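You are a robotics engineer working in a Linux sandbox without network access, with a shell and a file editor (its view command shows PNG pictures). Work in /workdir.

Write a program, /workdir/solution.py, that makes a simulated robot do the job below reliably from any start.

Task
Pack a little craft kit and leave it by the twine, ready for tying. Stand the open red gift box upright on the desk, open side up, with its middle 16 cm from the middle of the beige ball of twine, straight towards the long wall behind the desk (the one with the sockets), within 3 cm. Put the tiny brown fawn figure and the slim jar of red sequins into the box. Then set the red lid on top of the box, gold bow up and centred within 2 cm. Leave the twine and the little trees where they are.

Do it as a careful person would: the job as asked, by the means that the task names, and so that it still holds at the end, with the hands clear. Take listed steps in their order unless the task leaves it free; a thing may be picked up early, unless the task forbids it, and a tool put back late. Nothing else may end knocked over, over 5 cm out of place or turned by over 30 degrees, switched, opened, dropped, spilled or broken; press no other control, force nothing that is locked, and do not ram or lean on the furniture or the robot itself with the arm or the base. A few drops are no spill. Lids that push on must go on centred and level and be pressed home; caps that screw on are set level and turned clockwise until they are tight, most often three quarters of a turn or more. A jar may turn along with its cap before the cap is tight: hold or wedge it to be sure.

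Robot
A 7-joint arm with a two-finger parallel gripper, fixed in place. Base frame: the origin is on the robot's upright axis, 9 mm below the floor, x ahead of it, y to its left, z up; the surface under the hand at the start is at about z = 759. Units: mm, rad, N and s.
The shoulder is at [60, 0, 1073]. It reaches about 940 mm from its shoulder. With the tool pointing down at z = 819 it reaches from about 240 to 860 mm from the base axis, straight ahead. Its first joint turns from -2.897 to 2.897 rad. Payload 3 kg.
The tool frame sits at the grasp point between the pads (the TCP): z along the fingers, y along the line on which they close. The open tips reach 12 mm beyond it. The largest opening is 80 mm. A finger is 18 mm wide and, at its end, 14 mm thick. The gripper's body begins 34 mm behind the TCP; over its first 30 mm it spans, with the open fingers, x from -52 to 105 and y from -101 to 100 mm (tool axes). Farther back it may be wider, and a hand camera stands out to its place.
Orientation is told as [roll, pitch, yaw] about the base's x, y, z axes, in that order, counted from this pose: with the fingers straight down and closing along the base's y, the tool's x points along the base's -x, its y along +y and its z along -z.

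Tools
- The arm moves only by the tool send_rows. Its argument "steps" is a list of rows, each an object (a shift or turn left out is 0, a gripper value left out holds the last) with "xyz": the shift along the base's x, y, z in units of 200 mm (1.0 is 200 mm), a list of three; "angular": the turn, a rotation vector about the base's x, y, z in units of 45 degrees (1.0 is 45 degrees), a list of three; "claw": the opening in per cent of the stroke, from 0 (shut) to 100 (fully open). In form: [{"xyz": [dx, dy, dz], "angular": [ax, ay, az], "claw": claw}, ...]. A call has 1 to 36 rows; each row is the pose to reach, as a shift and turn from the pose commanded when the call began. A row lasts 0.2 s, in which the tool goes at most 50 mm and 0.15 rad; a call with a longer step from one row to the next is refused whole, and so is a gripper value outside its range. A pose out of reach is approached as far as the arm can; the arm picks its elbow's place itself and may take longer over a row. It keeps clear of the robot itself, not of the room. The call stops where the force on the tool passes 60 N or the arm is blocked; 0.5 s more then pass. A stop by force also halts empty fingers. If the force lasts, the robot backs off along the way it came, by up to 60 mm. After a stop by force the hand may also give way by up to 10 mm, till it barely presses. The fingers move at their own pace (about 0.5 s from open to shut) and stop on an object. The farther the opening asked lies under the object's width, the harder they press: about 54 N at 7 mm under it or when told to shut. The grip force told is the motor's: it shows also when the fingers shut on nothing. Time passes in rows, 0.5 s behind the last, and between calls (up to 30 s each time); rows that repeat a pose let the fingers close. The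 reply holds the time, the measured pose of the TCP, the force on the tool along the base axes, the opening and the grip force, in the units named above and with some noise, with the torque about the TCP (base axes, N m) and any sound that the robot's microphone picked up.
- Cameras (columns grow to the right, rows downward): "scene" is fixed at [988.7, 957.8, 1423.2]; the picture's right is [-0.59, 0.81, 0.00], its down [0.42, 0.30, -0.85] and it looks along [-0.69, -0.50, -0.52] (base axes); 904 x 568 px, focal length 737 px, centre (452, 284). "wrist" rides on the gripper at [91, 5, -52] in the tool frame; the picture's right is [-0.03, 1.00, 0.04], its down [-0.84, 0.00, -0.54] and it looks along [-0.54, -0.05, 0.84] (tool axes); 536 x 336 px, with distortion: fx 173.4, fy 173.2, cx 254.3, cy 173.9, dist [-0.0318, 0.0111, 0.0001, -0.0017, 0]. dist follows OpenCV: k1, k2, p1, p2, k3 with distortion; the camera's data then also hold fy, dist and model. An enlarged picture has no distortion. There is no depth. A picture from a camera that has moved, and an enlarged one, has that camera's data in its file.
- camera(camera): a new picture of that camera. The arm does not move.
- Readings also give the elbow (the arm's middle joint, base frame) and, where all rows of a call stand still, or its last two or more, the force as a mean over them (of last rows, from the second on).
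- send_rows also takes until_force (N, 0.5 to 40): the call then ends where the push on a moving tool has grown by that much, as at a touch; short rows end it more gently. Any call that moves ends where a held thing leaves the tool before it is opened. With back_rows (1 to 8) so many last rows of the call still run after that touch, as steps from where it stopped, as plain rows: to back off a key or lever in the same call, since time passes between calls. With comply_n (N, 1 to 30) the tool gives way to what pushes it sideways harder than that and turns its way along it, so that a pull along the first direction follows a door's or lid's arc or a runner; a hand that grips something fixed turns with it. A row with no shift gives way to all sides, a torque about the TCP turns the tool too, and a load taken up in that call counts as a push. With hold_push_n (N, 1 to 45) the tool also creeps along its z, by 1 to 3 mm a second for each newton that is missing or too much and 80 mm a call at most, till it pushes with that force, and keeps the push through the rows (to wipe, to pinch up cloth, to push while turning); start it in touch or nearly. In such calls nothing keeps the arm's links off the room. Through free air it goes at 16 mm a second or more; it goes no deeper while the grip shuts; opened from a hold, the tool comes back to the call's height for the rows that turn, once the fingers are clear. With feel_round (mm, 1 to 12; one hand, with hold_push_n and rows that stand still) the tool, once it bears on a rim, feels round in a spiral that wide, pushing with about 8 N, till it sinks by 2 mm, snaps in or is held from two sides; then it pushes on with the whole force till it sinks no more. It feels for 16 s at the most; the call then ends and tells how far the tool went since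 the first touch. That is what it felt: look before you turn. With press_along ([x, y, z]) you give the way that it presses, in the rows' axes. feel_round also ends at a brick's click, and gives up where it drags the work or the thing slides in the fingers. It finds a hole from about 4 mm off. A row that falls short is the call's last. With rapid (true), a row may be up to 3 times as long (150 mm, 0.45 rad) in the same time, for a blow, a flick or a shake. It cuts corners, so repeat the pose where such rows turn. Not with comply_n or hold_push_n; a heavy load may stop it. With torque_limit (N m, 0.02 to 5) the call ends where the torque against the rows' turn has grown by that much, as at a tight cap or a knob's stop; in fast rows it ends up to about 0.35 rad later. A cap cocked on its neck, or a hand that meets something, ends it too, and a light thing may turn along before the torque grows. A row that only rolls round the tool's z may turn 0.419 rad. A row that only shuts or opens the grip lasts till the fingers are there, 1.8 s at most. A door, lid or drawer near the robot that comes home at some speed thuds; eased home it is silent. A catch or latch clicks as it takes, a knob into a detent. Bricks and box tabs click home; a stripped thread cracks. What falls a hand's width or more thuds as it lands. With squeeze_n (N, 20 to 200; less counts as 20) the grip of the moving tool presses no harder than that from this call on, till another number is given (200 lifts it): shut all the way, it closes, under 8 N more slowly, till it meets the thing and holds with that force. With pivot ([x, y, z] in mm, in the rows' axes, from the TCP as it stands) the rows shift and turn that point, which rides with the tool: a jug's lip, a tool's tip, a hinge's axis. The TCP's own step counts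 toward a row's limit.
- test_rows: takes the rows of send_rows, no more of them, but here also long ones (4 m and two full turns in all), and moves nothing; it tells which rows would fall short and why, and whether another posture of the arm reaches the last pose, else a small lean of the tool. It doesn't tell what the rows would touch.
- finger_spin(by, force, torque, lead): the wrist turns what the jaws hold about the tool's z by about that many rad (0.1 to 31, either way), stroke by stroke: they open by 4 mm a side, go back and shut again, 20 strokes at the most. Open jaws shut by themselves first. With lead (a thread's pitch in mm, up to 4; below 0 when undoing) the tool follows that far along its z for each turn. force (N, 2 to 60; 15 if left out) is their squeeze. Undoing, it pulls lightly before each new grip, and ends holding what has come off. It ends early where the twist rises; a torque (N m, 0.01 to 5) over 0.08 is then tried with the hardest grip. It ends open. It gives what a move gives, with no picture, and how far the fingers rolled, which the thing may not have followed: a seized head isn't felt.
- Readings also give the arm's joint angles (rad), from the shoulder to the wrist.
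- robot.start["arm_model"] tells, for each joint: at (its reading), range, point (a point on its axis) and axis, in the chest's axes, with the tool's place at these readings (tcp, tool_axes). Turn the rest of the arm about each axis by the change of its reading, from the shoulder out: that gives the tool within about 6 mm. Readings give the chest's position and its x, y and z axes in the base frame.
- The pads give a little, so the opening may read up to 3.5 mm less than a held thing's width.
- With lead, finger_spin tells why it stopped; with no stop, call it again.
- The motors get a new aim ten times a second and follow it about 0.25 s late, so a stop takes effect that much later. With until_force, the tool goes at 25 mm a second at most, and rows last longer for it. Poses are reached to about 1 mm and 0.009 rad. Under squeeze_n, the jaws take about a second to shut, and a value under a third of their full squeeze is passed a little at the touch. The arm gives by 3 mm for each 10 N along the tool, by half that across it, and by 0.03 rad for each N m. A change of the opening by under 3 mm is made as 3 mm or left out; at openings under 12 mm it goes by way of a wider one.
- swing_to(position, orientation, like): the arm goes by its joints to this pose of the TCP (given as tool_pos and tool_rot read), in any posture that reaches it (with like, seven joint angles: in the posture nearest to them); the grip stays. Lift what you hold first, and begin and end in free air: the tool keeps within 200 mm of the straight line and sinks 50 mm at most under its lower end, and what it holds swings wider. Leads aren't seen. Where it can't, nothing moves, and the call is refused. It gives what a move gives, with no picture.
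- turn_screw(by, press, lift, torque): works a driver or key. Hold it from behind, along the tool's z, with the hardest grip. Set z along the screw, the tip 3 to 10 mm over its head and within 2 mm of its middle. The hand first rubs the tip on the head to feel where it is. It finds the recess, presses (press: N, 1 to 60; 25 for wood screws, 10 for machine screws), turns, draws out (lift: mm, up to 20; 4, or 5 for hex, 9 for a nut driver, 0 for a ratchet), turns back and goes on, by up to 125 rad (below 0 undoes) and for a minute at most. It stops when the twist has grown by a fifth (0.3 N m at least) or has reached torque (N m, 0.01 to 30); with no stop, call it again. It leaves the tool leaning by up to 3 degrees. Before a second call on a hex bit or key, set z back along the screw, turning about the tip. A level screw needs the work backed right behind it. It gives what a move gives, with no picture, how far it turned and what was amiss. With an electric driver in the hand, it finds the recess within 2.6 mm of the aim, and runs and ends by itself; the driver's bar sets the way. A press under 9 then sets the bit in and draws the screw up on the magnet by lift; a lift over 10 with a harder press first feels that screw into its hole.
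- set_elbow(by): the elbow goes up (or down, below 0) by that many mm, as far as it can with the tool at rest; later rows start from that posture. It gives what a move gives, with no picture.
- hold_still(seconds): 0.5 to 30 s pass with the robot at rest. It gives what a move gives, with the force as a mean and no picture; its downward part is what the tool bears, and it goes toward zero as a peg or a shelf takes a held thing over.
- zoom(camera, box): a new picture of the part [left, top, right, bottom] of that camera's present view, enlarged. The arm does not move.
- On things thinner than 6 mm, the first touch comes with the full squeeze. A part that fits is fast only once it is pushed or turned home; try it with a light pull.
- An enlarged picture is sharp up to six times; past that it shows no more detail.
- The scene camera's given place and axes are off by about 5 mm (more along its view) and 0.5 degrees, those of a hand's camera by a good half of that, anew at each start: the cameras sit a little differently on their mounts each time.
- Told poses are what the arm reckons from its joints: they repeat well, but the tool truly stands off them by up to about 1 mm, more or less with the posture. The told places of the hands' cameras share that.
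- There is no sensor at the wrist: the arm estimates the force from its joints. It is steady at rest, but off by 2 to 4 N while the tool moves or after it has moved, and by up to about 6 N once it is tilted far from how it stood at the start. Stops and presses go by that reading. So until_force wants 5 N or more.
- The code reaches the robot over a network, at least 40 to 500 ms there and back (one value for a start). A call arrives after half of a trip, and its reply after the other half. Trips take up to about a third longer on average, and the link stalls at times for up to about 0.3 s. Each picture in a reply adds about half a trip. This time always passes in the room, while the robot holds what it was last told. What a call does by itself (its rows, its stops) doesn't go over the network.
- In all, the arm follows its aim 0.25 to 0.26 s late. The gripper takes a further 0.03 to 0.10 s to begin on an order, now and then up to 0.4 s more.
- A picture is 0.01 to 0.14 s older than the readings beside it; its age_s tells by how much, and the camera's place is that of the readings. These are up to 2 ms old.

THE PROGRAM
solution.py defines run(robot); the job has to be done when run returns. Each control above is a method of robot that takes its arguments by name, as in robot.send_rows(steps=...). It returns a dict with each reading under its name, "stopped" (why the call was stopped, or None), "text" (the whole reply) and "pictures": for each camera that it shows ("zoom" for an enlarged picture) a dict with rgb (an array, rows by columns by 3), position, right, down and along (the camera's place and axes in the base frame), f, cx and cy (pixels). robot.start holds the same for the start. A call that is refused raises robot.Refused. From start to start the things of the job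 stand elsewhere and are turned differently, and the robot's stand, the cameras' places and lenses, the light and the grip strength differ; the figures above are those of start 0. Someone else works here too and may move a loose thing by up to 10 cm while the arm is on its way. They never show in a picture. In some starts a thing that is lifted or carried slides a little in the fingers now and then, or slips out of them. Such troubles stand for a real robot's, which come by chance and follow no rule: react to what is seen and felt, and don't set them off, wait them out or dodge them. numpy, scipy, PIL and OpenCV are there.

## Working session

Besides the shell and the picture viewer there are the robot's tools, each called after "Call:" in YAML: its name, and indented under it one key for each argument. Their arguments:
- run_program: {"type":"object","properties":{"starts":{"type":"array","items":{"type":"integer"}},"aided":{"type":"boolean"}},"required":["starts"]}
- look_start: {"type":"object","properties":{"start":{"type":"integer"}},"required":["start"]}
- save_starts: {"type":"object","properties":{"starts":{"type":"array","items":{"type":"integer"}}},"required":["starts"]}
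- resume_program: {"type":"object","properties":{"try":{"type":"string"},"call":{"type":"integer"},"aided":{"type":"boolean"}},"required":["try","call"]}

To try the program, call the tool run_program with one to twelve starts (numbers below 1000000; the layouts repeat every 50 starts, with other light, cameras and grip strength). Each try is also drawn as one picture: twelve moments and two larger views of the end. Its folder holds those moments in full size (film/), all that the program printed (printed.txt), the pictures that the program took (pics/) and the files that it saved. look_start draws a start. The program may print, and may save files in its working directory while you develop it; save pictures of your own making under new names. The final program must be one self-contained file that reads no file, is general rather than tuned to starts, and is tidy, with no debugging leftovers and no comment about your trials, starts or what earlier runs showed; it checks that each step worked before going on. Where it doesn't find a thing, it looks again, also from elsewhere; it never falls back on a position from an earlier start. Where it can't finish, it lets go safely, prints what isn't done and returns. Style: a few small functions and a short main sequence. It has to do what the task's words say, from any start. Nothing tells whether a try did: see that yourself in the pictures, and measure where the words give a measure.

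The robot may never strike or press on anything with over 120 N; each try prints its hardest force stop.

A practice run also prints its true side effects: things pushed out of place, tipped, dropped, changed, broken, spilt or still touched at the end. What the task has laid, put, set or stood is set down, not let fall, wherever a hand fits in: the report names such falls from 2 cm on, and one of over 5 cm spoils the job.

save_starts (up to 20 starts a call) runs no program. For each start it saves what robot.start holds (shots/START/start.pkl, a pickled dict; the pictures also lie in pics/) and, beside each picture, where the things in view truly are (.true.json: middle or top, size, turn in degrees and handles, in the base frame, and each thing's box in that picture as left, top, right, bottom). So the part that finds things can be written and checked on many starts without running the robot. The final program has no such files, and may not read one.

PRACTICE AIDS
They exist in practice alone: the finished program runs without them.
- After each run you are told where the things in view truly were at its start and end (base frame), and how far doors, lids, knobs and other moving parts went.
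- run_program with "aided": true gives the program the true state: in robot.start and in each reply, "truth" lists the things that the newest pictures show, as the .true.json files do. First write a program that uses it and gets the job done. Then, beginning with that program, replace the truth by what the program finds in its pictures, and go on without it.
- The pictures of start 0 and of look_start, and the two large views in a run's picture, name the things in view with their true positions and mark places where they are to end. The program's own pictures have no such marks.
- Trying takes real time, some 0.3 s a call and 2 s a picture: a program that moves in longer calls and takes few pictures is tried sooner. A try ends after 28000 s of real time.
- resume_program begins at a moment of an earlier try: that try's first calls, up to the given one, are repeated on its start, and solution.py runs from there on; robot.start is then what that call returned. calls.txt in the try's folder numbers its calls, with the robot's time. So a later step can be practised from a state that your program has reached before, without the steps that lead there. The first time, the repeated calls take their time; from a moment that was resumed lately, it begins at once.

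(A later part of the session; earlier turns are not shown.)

```bash
cd /workdir/dev; wc -l p*.py; cat p1_view.py p2_find.py
```

```text
  224 p1_view.py
  143 p2_find.py
   39 p3_small.py
  252 p4_plan.py
   93 p5_arm.py
  425 p6_job.py
   11 pics.py
   59 plan0.py
 1246 total
"""Packs the craft kit: gift box beside the twine, jar and fawn into it, lid on top.

Lengths are in mm and angles in rad; places are in the robot's base frame.
"""
import itertools
from collections import namedtuple

import cv2
import numpy as np
from scipy import ndimage, optimize
from scipy.spatial.transform import Rotation

UP = np.array([0.0, 0.0, 1.0])
FINGERS_DOWN = np.diag([-1.0, 1.0, -1.0])
SHOULDER = np.array([60.0, 0.0, 1073.0])
QUARTER = np.pi / 2

BOX_HALF, BOX_HEIGHT, BOX_FLOOR = 64.0, 97.0, 4.0    # nominal sizes, where the fits begin
LID_HALF, LID_HEIGHT, LID_ROUNDING = 69.5, 29.5, 1.2

JAR_WIDTH, JAR_OPENING = 29.0, 46.0
FAWN_LENGTH, FAWN_WIDTH, FAWN_OPENING = 21.0, 6.0, 34.0
GRIP_WIDTHS = {"box": (1.2, 8), "jar": (22, 34), "fawn": (1.5, 29), "lid": (12, 23)}
BOW_TURN = 0.11
CELL, WALL_GAP = 2.5, 7.0
ROUGH_DESK_Z = 759.0
TWINE_TO_BOX = 160.0
TRIES, STROKES = 5, 5

Square = namedtuple("Square", "top yaw half")
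Small = namedtuple("Small", "middle yaw length width")    # its part to be gripped, seen from above
Grasp = namedtuple("Grasp", "place axes opening gap load")    # load: a block round the thing, in the tool frame


class Setback(Exception):
    """A thing was not found or a step did not work: look again and retry."""


# ---------------------------------------------------------------- geometry

def unit(v):
    return v / np.maximum(np.linalg.norm(v, axis=-1, keepdims=True), 1e-9)


def turn(rotvec):
    return Rotation.from_rotvec(rotvec).as_matrix()


def heading(yaw):
    return np.stack([np.cos(yaw), np.sin(yaw), np.zeros_like(yaw)], -1)


def yaw_of(v):
    return np.arctan2(v[..., 1], v[..., 0])


def azimuth(place):
    return yaw_of(place - SHOULDER)


def wrap(angle, period=2 * np.pi):
    return (angle + period / 2) % period - period / 2


def apart(a, b):
    """Level distance between places."""
    return np.linalg.norm((a - b)[..., :2], axis=-1)


def at_height(point, z):
    return np.array([point[0], point[1], z])


def in_range(place, near, far):
    """The place, shifted towards or away from the shoulder till its level distance lies in a range."""
    distance = apart(place, SHOULDER)
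    return place + (np.clip(distance, near, far) - distance) * heading(azimuth(place))


def grid(centre, half, step, yaw=0.0):
    """A level square of points; the first index runs along yaw, the second to its left."""
    ticks = np.arange(-half, half + step / 2, step)
    return centre + ticks[:, None, None] * heading(yaw) + ticks[:, None] * heading(yaw + QUARTER)


def peak(scores):
    return np.unravel_index(np.argmax(scores), scores.shape)


# ---------------------------------------------------------------- pictures

class View:
    """An undistorted picture with its camera and the colour measures that the finders use."""

    def __init__(self, picture):
        self.rgb = np.ascontiguousarray(picture["rgb"])
        self.f, self.centre = picture["f"], np.array([picture["cx"], picture["cy"]]) - 0.5
        self.eye = self.told_eye = np.array(picture["position"], float)
        self.axes = self.told_axes = np.array([picture[name] for name in ("right", "down", "along")])
        self.open = np.ones(self.rgb.shape[:2], bool)
        self.smooth = cv2.GaussianBlur(self.rgb.astype(np.float32), (0, 0), 0.8)
        r, g, b = cv2.split(self.smooth)
        self.light = r + g + b + 30
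        self.red = (r - 2 * g + b) / self.light
        self.warm = (r - b) / self.light
        self.rust = (r - g) / (r + g + 20)

    def correct(self, mount):
        """Applies the shift and turn by which the camera sits off its told place."""
        self.eye = self.told_eye + mount[:3] @ self.told_axes
        self.axes = turn(mount[3:]) @ self.told_axes

    def hide(self, corners):
        """Marks the pixels that a convex part of the hand covers."""
        cover = np.zeros(self.open.shape, np.uint8)
        cv2.fillConvexPoly(cover, cv2.convexHull(self.pixel(corners).astype(np.int32)), 1)
        self.open &= cv2.dilate(cover, np.ones((7, 7))) == 0

    def pixel(self, points):
        local = (points - self.eye) @ self.axes.T
        return self.centre + self.f * local[..., :2] / np.maximum(local[..., 2:], 1)

    def ray(self, pixels):
        flat = (np.asarray(pixels) - self.centre) / self.f
        return unit(flat @ self.axes[:2] + self.axes[2])

    def sample(self, image, points, outside=0.0):
        """The image's values at a 2-D array of points."""
        pixels = self.pixel(points).astype(np.float32)
        return cv2.remap(np.asarray(image, np.float32), pixels, None, cv2.INTER_LINEAR, borderValue=outside)

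    def texture(self):
        spread = cv2.morphologyEx(np.log(self.smooth + 20), cv2.MORPH_GRADIENT, np.ones((3, 3))).max(-1)
        return cv2.blur(spread, (3, 3))

    def plain(self):
        """Pixels of bare desk or wall: neither dark nor red nor textured."""
        shade = cv2.erode(self.smooth[..., 0], np.ones((3, 3)))
        return (shade > 0.33 * np.percentile(shade, 75)) & (self.red < 0.1) & (self.texture() < 0.16) & self.open

    def ruddy(self):
        """Votes from 0 to 1 for pixels redder than the desk's wood: the orange-brown and the crimson ones."""
        r, g, b = cv2.split(self.smooth)
        wood = self.rust[self.open & (self.warm > 0.08) & (g - b > 0.4 * (r - g))]
        excess = self.rust - (np.median(wood) if wood.size else 0.1)
        orange = np.clip(((g - b) / np.maximum(r - g, 1) - 0.1) / 0.15, 0, 1)
        return np.clip((excess - 0.03) / 0.06, 0, 1) * orange, np.clip((self.red - 0.04) / 0.06, 0, 1) * (excess > 0)


def blend(views, images, points, least=1):
    """Mean of the images at the points, over the views that see them (counted as `least` at least)."""
    total = sum(view.sample(image * view.open, points) for view, image in zip(views, images))
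    return total / np.maximum(sum(view.sample(view.open, points) for view in views), least)


def matched_rays(views):
    """Features seen in two views: the views' indices and the two rays of each."""
    sift = cv2.SIFT_create(contrastThreshold=0.02)
    found = [sift.detectAndCompute(view.rgb, view.open.astype(np.uint8)) for view in views]
    pairs, rays = [], []
    for i, j in itertools.combinations(range(len(views)), 2):
        if np.linalg.norm(views[i].eye - views[j].eye) < 40 or min(len(found[k][0]) for k in (i, j)) < 2:
            continue
        for best, second in cv2.BFMatcher().knnMatch(found[i][1], found[j][1], k=2):
            if best.distance < 0.75 * second.distance:
                pairs.append((i, j))
                rays.append([views[k].ray(np.array(found[k][0][n].pt) - 0.25)
                             for k, n in ((i, best.queryIdx), (j, best.trainIdx))])
    if len(pairs) < 50:
        raise Setback("too little to see on the desk")
    return np.array(pairs), np.array(rays)


def find_mount(views):
    """The hand camera's mounting error: the one that lets matched rays meet."""
    pairs, rays = matched_rays(views)
    eyes = np.array([view.told_eye for view in views])[pairs]
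    axes = np.array([view.axes for view in views])[pairs]
    local = np.einsum("nkij,nkj->nki", axes, rays)
    usual = np.array([3, 3, 5, 0.005, 0.005, 0.005])

    def misses(mount):
        start = eyes + mount[:3] @ axes
        way = np.einsum("nki,nkij->nkj", local @ turn(mount[3:]), axes)
        return np.sum(unit(np.cross(way[:, 0], way[:, 1])) * (start[:, 0] - start[:, 1]), 1)

    sound = np.abs(misses(np.zeros(6))) < 20
    fit = optimize.least_squares(lambda x: np.r_[misses(x * usual)[sound], x], np.zeros(6),
                                 loss="cauchy", f_scale=1.5)
    return fit.x * usual


def edge_rays(view, image, points, normals, reach):
    """Near each point of an outline, the ray to where the image falls off most steeply outward, and that fall."""
    offsets = np.linspace(-reach, reach, 41)
    probes = points + offsets[:, None, None, None] * normals
    profiles = view.sample(np.where(view.open, image, np.nan), probes.reshape(41, -1, 3), np.nan)
    profiles = ndimage.gaussian_filter(profiles.reshape(probes.shape[:3]), (1, 0, 1), truncate=2)
    falls = profiles[:-8] - profiles[8:]
    return points + offsets[falls.argmax(0) + 4, None] * normals - view.eye, falls.max(0)


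def fit_outline(views, images, outline, guess, spread, least_fall, reaches=(20, 8, 4)):
    """Tunes an outline's parameters until it lies on the images' edges.

    outline(parameters, eye) gives its points and their outward normals, side by side.
    Returns the parameters and whether each side, as far as it is in sight, lies on an edge.
    """
    def misses(parameters, edges):
        found = []
        for view, (rays, falls) in zip(views, edges):
            points, normals = outline(parameters, view.eye)
            hits = view.eye + rays * (points - view.eye)[..., 2:] / rays[..., 2:]
            found.append(np.where(falls > least_fall, np.sum((hits - points) * normals, -1), 50))
        return np.array(found)

    best = np.array(guess, float)
    for reach in reaches:
        edges = [edge_rays(view, image, *outline(best, view.eye), reach) for view, image in zip(views, images)]
        best = optimize.least_squares(lambda p: np.r_[misses(p, edges).ravel() * 6 / reach, (p - guess) / spread],
                                      best, x_scale=spread, loss="cauchy", max_nfev=40).x
    on_edge = (np.abs(misses(best, edges)) < reaches[-1] / 2).any(0).sum(1)
    in_sight = np.isfinite([falls for _, falls in edges]).any(0).sum(1)
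    return best, on_edge.sum() > 30 and (on_edge + 5 > 0.55 * in_sight).all()


# ---------------------------------------------------------------- finding things

class Desk:
    """The desk top. Its frame starts at the near corner by the wall: along the wall, off it, up."""

    def __init__(self, views, inside):
        tan = [view.warm * view.light for view in views]
        tan = [np.clip(image / np.percentile(image, 85), 0, 1.2) for image in tan]
        (self.yaw, self.z, near, right, left), fits = fit_outline(
            views, tan, self.outline, self.rough_edges(views, tan, inside), [0.05, 12, 30, 30, 30], 0.1, (40, 20, 10))
        if not fits:
            raise Setback("the desk's edges were not found")
        along, leftward = heading(self.yaw), heading(self.yaw + QUARTER)
        beyond = [grid((near + 200) * along + side * leftward + self.z * UP, 60, 10) for side in (left + 90, right - 90)]
        pale = [blend(views, [np.log(view.light) - 10 * view.warm for view in views], points).mean() for points in beyond]
        self.to_wall, side = (leftward, left) if pale[0] > pale[1] else (-leftward, right)
        self.depth = left - right
        self.corner = near * along + side * leftward + self.z * UP
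        self.axes = np.array([along, -self.to_wall, UP])

    @staticmethod
    def rough_edges(views, tan, inside):
        """The strongest straight edge this side of a place on the desk, and the two that run away from it."""
        points = grid(inside, 1100, 6)
        plan = np.ma.masked_invalid([view.sample(np.where(view.open, image, np.nan), points, np.nan)
                                     for view, image in zip(views, tan)]).mean(0).filled(np.nan)
        slope = np.nan_to_num(np.stack(np.gradient(plan), -1))

        def edge(yaw, region):
            inward = heading(yaw)
            cells = ((inside - points[region]) @ inward / 6).astype(int).clip(0)
            rise = ndimage.uniform_filter1d(np.bincount(cells, slope[region] @ inward[:2])[1:], 3)
            return rise.max(), yaw, inside @ inward - 6 * (rise.argmax() + 1.5)

        _, yaw, near = max(edge(azimuth(inside) + off, apart(points, inside) < 1000) for off in np.arange(-0.9, 0.9, 0.02))
        strip = np.abs(points @ heading(yaw) - near - 225) < 225
        return [yaw, inside[2], near, edge(yaw + QUARTER, strip)[2], -edge(yaw - QUARTER, strip)[2]]

    @staticmethod
    def outline(parameters, eye):
        yaw, z, near, right, left = parameters
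        along, leftward = heading(yaw), heading(yaw + QUARTER)
        share = np.linspace(0.03, 0.97, 50)[:, None]
        sides = [near * along + (right + share * (left - right)) * leftward]
        sides += [(near + 450 * share) * along + side * leftward for side in (right, left)]
        return np.array(sides) + z * UP, np.array([-along, -leftward, leftward])[:, None]

    def place(self, along, off_wall, height=0.0):
        return self.corner + np.array([along, off_wall, height]) @ self.axes

    def local(self, points):
        return (points - self.corner) @ self.axes.T

    def holds(self, points):
        local = self.local(points)
        return (local[..., 0] > 0) & (local[..., 1] > 0) & (local[..., 1] < self.depth)


def spot_square(views, images, desk, height, half, band):
    """The square at this height over the desk across whose four sides the images fall off most."""
    step, best = 3, (-np.inf, None)
    side, reach = int(2 * half / step) - 4, round(half / step)
    points = grid(desk.place(300, desk.depth / 2, height), 500, step)
    plan = blend(views, images, points)
    for yaw in np.arange(0, QUARTER, 0.05):
        turned = grid(points.mean((0, 1)), 500, step, yaw)
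        image = ndimage.map_coordinates(plan, np.moveaxis((turned - points[0, 0])[..., :2] / step, -1, 0), order=1)
        drops = []
        for axis, sign in itertools.product((0, 1), (1, -1)):
            strip = ndimage.uniform_filter(image, np.roll([band, side], axis))
            inner, outer = (np.roll(strip, sign * (reach + k * (band // 2 + 1)), axis) for k in (-1, 1))
            drops.append(inner - outer)
        score = (np.min(drops, 0) + np.mean(drops, 0) / 2) * desk.holds(turned)
        if score.max() > best[0]:
            best = score.max(), Square(turned[peak(score)], yaw, half)
    return best[1]


def square_outline(parameters, eye):
    x, y, z, yaw, half = parameters
    normals = heading(yaw + QUARTER * np.arange(4))[:, None]
    share = np.linspace(-0.85, 0.85, 30)[:, None]
    return [x, y, z] + half * (normals + share * np.cross(UP, normals)), normals


def lid_outline(parameters, eye):
    """The lid's silhouette: the lower edge of the sides that face the eye, else the upper one."""
    points, normals = square_outline(parameters, eye)
    facing = np.sum((eye - points) * normals, -1, keepdims=True) > 0
    return points - np.where(facing, LID_HEIGHT * UP, LID_ROUNDING * (UP + normals / 2)), normals


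def fit_square(views, images, outline, guess, least, name):
    (x, y, z, yaw, half), fits = fit_outline(views, images, outline, [*guess.top, guess.yaw, guess.half],
                                             [15, 15, 5, 0.2, 3], least)
    if not fits or abs(half - guess.half) > 6 or abs(z - guess.top[2]) > 12:
        raise Setback(f"the {name} was not found")
    return Square(np.array([x, y, z]), yaw, half)


def spot_box(views, desk):
    return spot_square(views, [-view.warm for view in views], desk, BOX_HEIGHT, BOX_HALF, 3)


def fit_box(views, guess):
    """The inner edge of the box's rim, where the pale lining ends."""
    return fit_square(views, [-view.rust.clip(0, 0.3) for view in views], square_outline, guess, 0.04, "open box")


def spot_lid(views, desk):
    lid = spot_square(views, [view.red.clip(0, 0.25) for view in views], desk, LID_HEIGHT / 2, LID_HALF + 3, 5)
    return Square(at_height(lid.top, desk.z + LID_HEIGHT), lid.yaw, LID_HALF)


def fit_lid(views, guess):
    return fit_square(views, [view.red.clip(0, 0.45) for view in views], lid_outline, guess, 0.04, "lid")


def bow_yaw(views, lid):
    """The line of the bow's loops, which lie nearly across the flat ribbon."""
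    yaws = lid.yaw + QUARTER * np.arange(4)
    spokes = lid.top + heading(yaws)[:, None] * np.linspace(55, 66, 8)[:, None]
    red = blend(views, [view.red for view in views], spokes).mean(1)
    return yaws[np.argmax(red[:2] + red[2:])] + BOW_TURN


def spot_twine(views, desk, centre, half, step):
    """The top of the ball of twine: a small dark hole with a light ring round it in every view."""
    ring = np.round(13 / step * heading(np.arange(12) * np.pi / 6)[:, :2]).astype(int)
    lights = [np.where(view.open, np.log(view.light), np.nan) for view in views]
    levels = np.array([grid(at_height(centre, desk.z + height), half, step) for height in np.arange(60, 84, 1.5 * step)])
    scores = []
    for points in levels:
        plans = [cv2.GaussianBlur(view.sample(light, points, np.nan), (0, 0), 2 / step) for view, light in zip(views, lights)]
        holes = np.array([np.min([np.roll(plan, shift, (0, 1)) for shift in ring], 0) - plan for plan in plans])
        mean = np.nansum(np.tanh(1.2 * holes), 0) / np.maximum(np.isfinite(holes).sum(0), min(len(views), 3))
        scores.append(mean * desk.holds(points))
    spot_twine.dbg = np.max(scores), np.max(np.array(scores) * (apart(levels, levels[peak(np.array(scores))]) > 20))
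    if np.max(scores) < 0.2:
        raise Setback("the twine was not found")
    return levels[peak(np.array(scores))]
```

```bash
cd /workdir/dev; cat p3_small.py p4_plan.py
```

```text
def best_bar(plan, weight, points, length, width):
    """The round-ended bar that stands out most in a plan: its contrast and the bar."""
    step = apart(points[0, 0], points[0, 1])
    offsets = grid(np.zeros(3), step * np.ceil((length / 2 + 8) / step), step, yaw_of(points[1, 0] - points[0, 0]))
    found = []
    for yaw in np.arange(0, np.pi, 0.1 if length > width else 4):
        beyond = np.maximum(np.abs(offsets @ heading(yaw)) - (length - width) / 2, 0)
        outside = np.hypot(beyond, offsets @ heading(yaw + QUARTER)) - width / 2
        bar, ring = np.clip(0.5 - outside / step, 0, 1), np.clip(3.5 - np.abs(outside - 4), 0, 1)
        score = cv2.filter2D(plan, -1, bar / bar.sum() - ring / ring.sum()) * weight
        found.append((score.max(), Small(points[peak(score)], yaw, length, width)))
    return strongest(found)


def strongest(found):
    return max(found, key=lambda pair: pair[0])


def spot_fawn(views, floor, allowed):
    """The fawn's body, lying, standing or on top of something: a short tawny bar with little red round it."""
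    tawny, crimson = zip(*(view.ruddy() for view in views))
    red = blend(views, np.maximum(tawny, crimson), floor + 10 * UP)
    crowd = ndimage.uniform_filter(red, int(45 / apart(floor[0, 0], floor[0, 1])))
    weight = np.clip((0.3 - crowd) / 0.16, 0, 1) * allowed
    return strongest(best_bar(blend(views, tawny, points, 2), weight, points, FAWN_LENGTH, FAWN_WIDTH)
                     for points in (floor + height * UP for height in (4, 15, 25)))


def spot_jar(views, floor, allowed):
    """The standing jar's cap, a grey disc over a column of crimson, or the lying jar, a bar of speckled crimson."""
    crimson = [view.ruddy()[1] for view in views]
    step, cap, axis = apart(floor[0, 0], floor[0, 1]), floor + 75 * UP, floor + JAR_WIDTH / 2 * UP
    column = np.min([ndimage.gaussian_filter(blend(views, crimson, floor + height * UP), 6 / step) for height in (12, 40)], 0)
    grey = blend(views, [np.clip(1.5 - np.abs(view.warm) / 0.07, 0, 1) for view in views], cap)
    sequins = blend(views, [votes * (view.texture() > 0.12) for view, votes in zip(views, crimson)], axis, 2)
    return strongest([best_bar(grey, np.clip(column / 0.3, 0, 1) * allowed, cap, JAR_WIDTH, JAR_WIDTH),
                      best_bar(sequins, allowed, axis, 60, 26)])


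# ---------------------------------------------------------------- planning a grasp

def hand_axes(yaw, lean=(0.0, 0.0, 0.0)):
    """The tool's axes with the fingers down, turned by yaw and leant along a level vector by its length."""
    return turn(np.cross(lean, UP)) @ turn(np.multiply.outer(yaw, UP)) @ FINGERS_DOWN


def handy_yaw(yaw, place, period):
    """Of the yaws that differ by the period, the one that suits the wrist best at a place."""
    easy = azimuth(place) + 0.6
    return easy + wrap(yaw - easy, period)


def hand_blocks(opening):
    """The hand as blocks in the tool frame, each with its 2 x 2 x 2 corners."""
    def block(front, back, ys):
        return np.array([[[(x, y, z) for y in ys] for x, z in edge] for edge in (front, back)], float)

    def slab(half, z, back_half, back_z, ys):
        return block([(-half, z), (half, z)], [(-back_half, back_z), (back_half, back_z)], ys)

    finger = [(9, 12, 9, -6, (0, 15)), (9, -6, 10, -14, (6, 20)), (10, -14, 10.5, -34, (8, 26))]
    fingers = [slab(*size, side * (opening / 2 + np.array(ys))) for *size, ys in finger for side in (1, -1)]
    body = [slab(18, -34, 19, -39, (-96, 96)), slab(19, -39, 27, -105, (-102, 102))]
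    bracket = block([(-53, -45), (-30, -45)], [(-53, -82), (-30, -82)], (-16, 16))
    stalk = block([(28, -90), (82, -68)], [(32, -100), (86, -78)], (-5, 5))
    camera = block([(77, -63), (97, -50)], [(90, -83), (110, -70)], (-12, 12))
    return fingers + body + [bracket, stalk, camera, slab(40, -110, 40, -148, (-90, -20))]


def hand_balls(opening, *loads):
    """The surface of the hand and of blocks that it holds, as rows of x, y, z and radius."""
    balls = [[0, 0, z, 45] for z in range(-130, -240, -25)]
    for corners in [*hand_blocks(opening), *loads]:
        lengths = [np.linalg.norm(np.diff(corners, axis=axis), axis=-1).max() for axis in range(3)]
        points = ndimage.zoom(corners, [*(np.ceil(np.divide(lengths, 11)) + 1) / 2, 1], order=1, mode="nearest")
        points[1:-1, 1:-1, 1:-1] = np.nan
        balls += [[*point, 0] for point in points[np.isfinite(points[..., 0])]]
    return np.array(balls, np.float32)


def wrist_of(place, axes):
    """The wrist joint's place and axis for tool poses."""
    along = axes[..., 2]
    flange = place - 207 * along
    axis = unit(np.cross(along, SHOULDER - flange))
    return flange + 88 * np.cross(axis, along), axis


def posture(place, axes):
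    """The joint angles, roughly, that give tool poses with the elbow up, and the span from shoulder to wrist."""
    wrist, axis = wrist_of(place, axes)
    span, way = np.linalg.norm(wrist - SHOULDER, axis=-1), unit(wrist - SHOULDER)
    upper, fore = (np.arccos(np.clip((link ** 2 + span ** 2 - other ** 2) / (2 * link * span), -1, 1)) + crank
                   for link, other, crank in ((327, 393, 0.255), (393, 327, 0.212)))
    bend = np.arccos(np.sum(axes[..., 2] * way, -1)) - fore
    twist = np.arctan2(np.sum(axis * axes[..., 0], -1), np.sum(axis * axes[..., 1], -1))
    twist = wrap(twist + np.pi / 4) - np.pi / 4
    return [yaw_of(way), np.arccos(way[..., 2]) - upper, 0.0, upper + fore, 0.0, bend, twist], span


def overreach(place, axes):
    """By how much tool poses lie beyond the ranges of the elbow, the wrist and the last joint."""
    (*_, bend, twist), span = posture(place, axes)
    excess = [span - 717, 260 - span, 100 * (-0.4 - bend), 100 * (np.abs(twist + np.pi / 4) - 2.65)]
    return np.maximum(excess, 0).sum(0)


def carve_heights(views, desk, floor):
    """How high things stand on a grid of the desk: up to where a view sees past them onto a bare surface."""
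    plain = [view.plain().astype(np.float32) for view in views]
    heights, overhang = np.zeros(floor.shape[:2]), np.ones(floor.shape[:2], bool)
    for height in np.arange(CELL, 140, CELL):
        filled = sum(view.sample(image, floor + height * UP) for view, image in zip(views, plain)) < 0.5
        heights[filled & ((height < 30) | (heights > height - 1.5 * CELL))] = height
        overhang &= filled | (height < 100)
    heights = ndimage.grey_closing(heights, 3)
    heights[ndimage.binary_opening(overhang, iterations=8)] = np.inf
    return np.where(desk.holds(floor + 6 * desk.to_wall), heights, 0)


class Room:
    """Distances to the wall and to what stands on a grid of the desk."""

    def __init__(self, desk, floor, heights):
        self.desk, self.origin = desk, floor[0, 0]
        solid = np.arange(0, 160, CELL) < heights[..., None]
        self.field = CELL * (ndimage.distance_transform_edt(~solid) - ndimage.distance_transform_edt(solid))

    def distance(self, points):
        cells = np.rint((points - self.origin) / CELL).astype(int)
        nearest = cells.clip(0, np.array(self.field.shape) - 1)
        things = self.field[tuple(np.moveaxis(nearest, -1, 0))] + CELL * np.abs(cells - nearest)[..., :2].max(-1)
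        return np.minimum(things, (self.desk.corner - points) @ self.desk.to_wall + WALL_GAP)

    def clearance(self, place, axes, balls):
        """The least gap round the hand and wrist for each pose. The finger tips may come near the desk."""
        points = place[:, None] + balls[:, :3] @ axes.transpose(0, 2, 1)
        over_desk = (points[..., 2] - self.desk.z) * np.where(balls[:, 2] > -10, 8, 1)
        hand = np.minimum(self.distance(points), over_desk) - balls[:, 3]
        wrist, axis = wrist_of(place, axes)
        hub = np.min([self.distance(wrist + along * axis) for along in (-10, 40, 85)], 0) - 55
        return np.minimum(hand.min(1), hub)


def search(merit, middle, spread, limit):
    """The parameters of highest merit: random draws, of which the best are refined."""
    random = np.random.default_rng(0)
    low, high = np.subtract(middle, limit), np.add(middle, limit)
    choices = random.normal(middle, np.divide(limit, 2), (4000, len(middle))).clip(low, high)
    best = choices[np.argsort(-merit(choices))[:24]]
    for scale in np.geomspace(1, 0.08, 14):
        near = random.normal(best, np.multiply(spread, scale), (30, *best.shape)).clip(low, high)
        choices = np.concatenate([best[None], near])
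        best = choices[merit(np.concatenate(choices)).reshape(-1, 24).argmax(0), np.arange(24)]
    return best[[merit(best).argmax()]]


def plan_grasp(room, thing, opening, roll_cost, depth=6):
    """The pose in reach that grips the thing squarely, about `depth` beyond the grasp point, with room round the hand."""
    balls = hand_balls(opening)

    def poses(choices):
        yaw, lean_x, lean_y, aside, beyond, along = choices.T
        axes = hand_axes(yaw, np.c_[lean_x, lean_y, 0 * yaw])
        held = thing.middle + np.outer(along, heading(thing.yaw))
        return held - np.einsum("nij,nj->ni", axes, np.c_[aside, 0 * yaw, beyond]), axes

    def merit(choices):
        place, axes = poses(choices)
        gap = room.clearance(place, axes, balls)
        off = np.einsum("ni,nij->nj", thing.middle - place, axes) - [0, 0, depth]
        askew = (axes[..., 1] @ heading(thing.yaw)) ** 2 * (thing.length - thing.width)
        return (np.minimum(gap, 5) + 0.4 * np.minimum(gap, 12) - 3 * overreach(place, axes) - off ** 2 @ [0.06, 0.3, 0.06]
                - 0.25 * askew - roll_cost * axes[:, 2, 1] ** 2 - 8 * (1 + axes[:, 2, 2]))

    place, axes = poses(search(merit, [0, 0, 0, 0, depth, 0], [0.25, 0.15, 0.15, 3, 3, 3],
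                               [7, 0.9, 0.9, 6.5, 4.5, (thing.length - thing.width) / 2]))
    gap = room.clearance(place, axes, balls)[0] - 3 * overreach(place, axes)[0]
    log("grasp gap %.1f" % gap, "mid", ((thing.middle - place[0]) @ axes[0]).round(), "lean %.0f roll %.2f along %.2f" % (np.degrees(np.arccos(-axes[0, 2, 2])), axes[0, 2, 1], abs(axes[0, :, 1] @ heading(thing.yaw))))
    edges = [thing.length * heading(thing.yaw), thing.width * heading(thing.yaw + QUARTER), (thing.middle[2] - room.desk.z) * UP]
    corners = thing.middle + (np.moveaxis(np.indices((2, 2, 2)), 0, -1) - [0.5, 0.5, 1]) @ edges
    return Grasp(place[0], axes[0], opening, gap, (corners - place[0]) @ axes[0])


def plan_lift(room, grasp, towards):
    """Two places by which a gripped thing leaves the clutter, keeping as low as it can."""
    balls = hand_balls(grasp.opening, grasp.load)
    out = grasp.place + min(apart(towards, grasp.place) - 150, 250) * heading(yaw_of(towards - grasp.place)) + 130 * UP
    for lift in (25, 45, 70, 100):
        way = np.linspace(grasp.place + lift * UP, out, 40)
        if apart(towards, grasp.place) > 200 and room.clearance(way, np.array([grasp.axes] * 40), balls).min() > 4:
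            log("lift", lift)
            return way[[0, -1]]
    return [grasp.place + 135 * UP]


def plan_release(floor, heights, box, thing, grasp):
    """The pose that brings a gripped thing as far down into the box as the hand can go.

    A round thing stays upright and goes near a side, to leave room for the next.
    """
    upright = thing.length == thing.width
    balls, held = hand_balls(grasp.opening), (thing.middle - grasp.place) @ grasp.axes
    tops = floor[..., 2] + 3 + cv2.dilate(heights, cv2.getStructuringElement(cv2.MORPH_ELLIPSE, (5, 5)))

    def poses(choices):
        yaw, lean_x, lean_y, x, y = choices.T
        axes = turn(np.outer(yaw, UP)) @ grasp.axes if upright else hand_axes(yaw, np.c_[lean_x, lean_y, 0 * yaw])
        place = at_height(box.top, thing.middle[2] - 2) + np.c_[x, y, 0 * x] @ turn(-box.yaw * UP) - axes @ held
        points = place[:, None] + balls[:, :3] @ axes.transpose(0, 2, 1)
        cells = np.rint((points - floor[0, 0]) / CELL).astype(int).clip(0, len(floor) - 1)
        rise = np.max(tops[cells[..., 0], cells[..., 1]] + balls[:, 3] - points[..., 2], 1).clip(0)
        return place + np.outer(rise, UP), axes, rise

    def merit(choices):
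        place, axes, rise = poses(choices)
        aside = np.linalg.norm(choices[:, 3:], axis=1) * (0.2 if upright else -0.05)
        return aside - rise - 3 * overreach(place + 100 * UP, axes) + axes[..., 0] @ grasp.axes[:, 0]

    play = box.half - 0.9 * thing.length
    place, axes, rise = poses(search(merit, np.zeros(5), [0.25, 0.1, 0.1, 10, 10], [7, 0.5, 0.5, play, play]))
    log("release rise", rise.round(1), "z", axes[0, :, 2].round(2), ((place[0] + axes[0] @ held - box.top) @ turn(box.yaw * UP)).round())
    return grasp._replace(place=place[0], axes=axes[0])


def roomy_spot(room, thing, opening):
    """A place, a short free way from the thing, where the hand would have room to take it."""
    balls = hand_balls(opening)

    def merit(choices):
        yaw, lean_x, lean_y, x, y = choices.T
        axes, shift = hand_axes(yaw, np.c_[lean_x, lean_y, 0 * yaw]), np.c_[x, y, 0 * x]
        place = (thing.middle + shift - 4 * axes[..., 2]) * [1, 1, 0] + (room.desk.z + 17) * UP
        way = room.distance(thing.middle + np.linspace(0.3, 1, 6)[:, None, None] * shift).min(0)
        return (np.minimum(room.clearance(place, axes, balls), 12) - 3 * overreach(place, axes)
                + np.minimum(way, 16) - 0.03 * np.hypot(x, y) - 0.07 * shift @ room.desk.to_wall - 8 * (1 + axes[:, 2, 2]))

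    best = search(merit, np.zeros(5), [0.25, 0.15, 0.15, 15, 15], [7, 0.9, 0.9, 110, 110])[0]
    log("roomy", room.desk.local(thing.middle + [*best[3:], 0]).round(), merit(best[None]).round(1) - 16)
    return thing.middle + [*best[3:], 0]


def plan_stroke(room, thing, goal, foot, up):
    """The first and last place and the axes of a stroke that pushes a thing towards a goal with the jar's foot.

    The middle of that foot and the jar's axis are given in the tool frame.
    """
    rim = foot + turn(np.outer(np.arange(0, 2 * np.pi, 0.2), up)) @ (JAR_WIDTH / 2 * unit(np.cross(up, [0, 1, 0])))
    shaft = [[*(foot + height * up), JAR_WIDTH / 2] for height in (15, 30, 45)]
    balls = np.vstack([hand_balls(JAR_WIDTH), np.c_[rim, np.zeros(len(rim))], shaft])

    def poses(choices):
        yaw, lean_x, lean_y, course, behind, length = choices.T
        axes, way = hand_axes(yaw, np.c_[lean_x, lean_y, 0 * yaw]), heading(course)
        rims = rim @ axes.transpose(0, 2, 1)
        place = (thing.middle - axes @ foot) * [1, 1, 0] + np.outer(room.desk.z + 1.5 - rims[..., 2].min(1), UP)
        front = rims[np.arange(len(rims)), np.einsum("nki,ni->nk", rims, way).argmax(1), 2] - rims[..., 2].min(1)
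        return place - behind[:, None] * way, place + (length[:, None] - 22) * way, axes, front

    def merit(choices):
        first, last, axes, front = poses(choices)
        pushed = thing.middle + choices[:, 5:] * heading(choices[:, 3])
        gap = np.min([room.clearance(first, axes, balls), room.clearance(last, axes, balls), room.distance(pushed) - 10], 0)
        merit.dbg = gap, overreach(first, axes), front
        return (2 * np.minimum(gap, 6) - 3 * overreach(first, axes) - 0.25 * apart(pushed, goal)
                - 1.5 * np.maximum(front, 1.5) + 20 * (axes @ up)[:, 2] + 0.4 * choices[:, 4])

    best = search(merit, [0, 0, 0, yaw_of(goal - thing.middle), 28, 40], [0.25, 0.15, 0.15, 0.25, 3, 10], [7, 1, 1, 1.4, 6, 20])
    first, last, axes, _ = poses(best)
    log("stroke", best[0].round(2), merit(best).round(1), np.round(merit.dbg, 1).ravel(), "tilt", np.degrees(np.arccos((axes @ up)[0, 2])).round(), "to", room.desk.local(thing.middle + best[0, 5] * heading(best[0, 3])).round())
    if room.clearance(first, axes, balls)[0] - 3 * overreach(first, axes)[0] < -1:
        raise Setback("there is no room to push the fawn")
    return first[0], last[0], axes[0]


def plan_lid(room, lid, box):
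    """The hand's axes for taking the lid by its knot, and the turn that squares it with the box, leaning only for reach."""
    balls, knot = hand_balls(40), lid.top + 14 * UP
    over_box = box.top + 70 * UP + 15 * heading(azimuth(box.top))
    plans = []
    for side, lean, quarters in itertools.product((0, np.pi), (0, 0.15, -0.15, 0.3, -0.3), range(4)):
        yaw, twist = lid.yaw + BOW_TURN + side, wrap(box.yaw - lid.yaw + quarters * QUARTER)
        axes = hand_axes(yaw, lean * heading(yaw))
        turned = turn(twist * UP) @ axes
        strain = overreach(np.array([knot, knot, over_box]), np.array([axes, turned, turned])).sum()
        awkward = 20 * abs(lean) + abs(twist) + abs(wrap(yaw + twist - azimuth(box.top)))
        plans.append((min(room.clearance(knot[None], axes[None], balls)[0], 15) - 3 * strain - awkward, (axes, twist)))
    log("lid plan %.1f" % strongest(plans)[0], strongest(plans)[1][0][:, 2].round(2), round(strongest(plans)[1][1], 2))
    return strongest(plans)[1]
```

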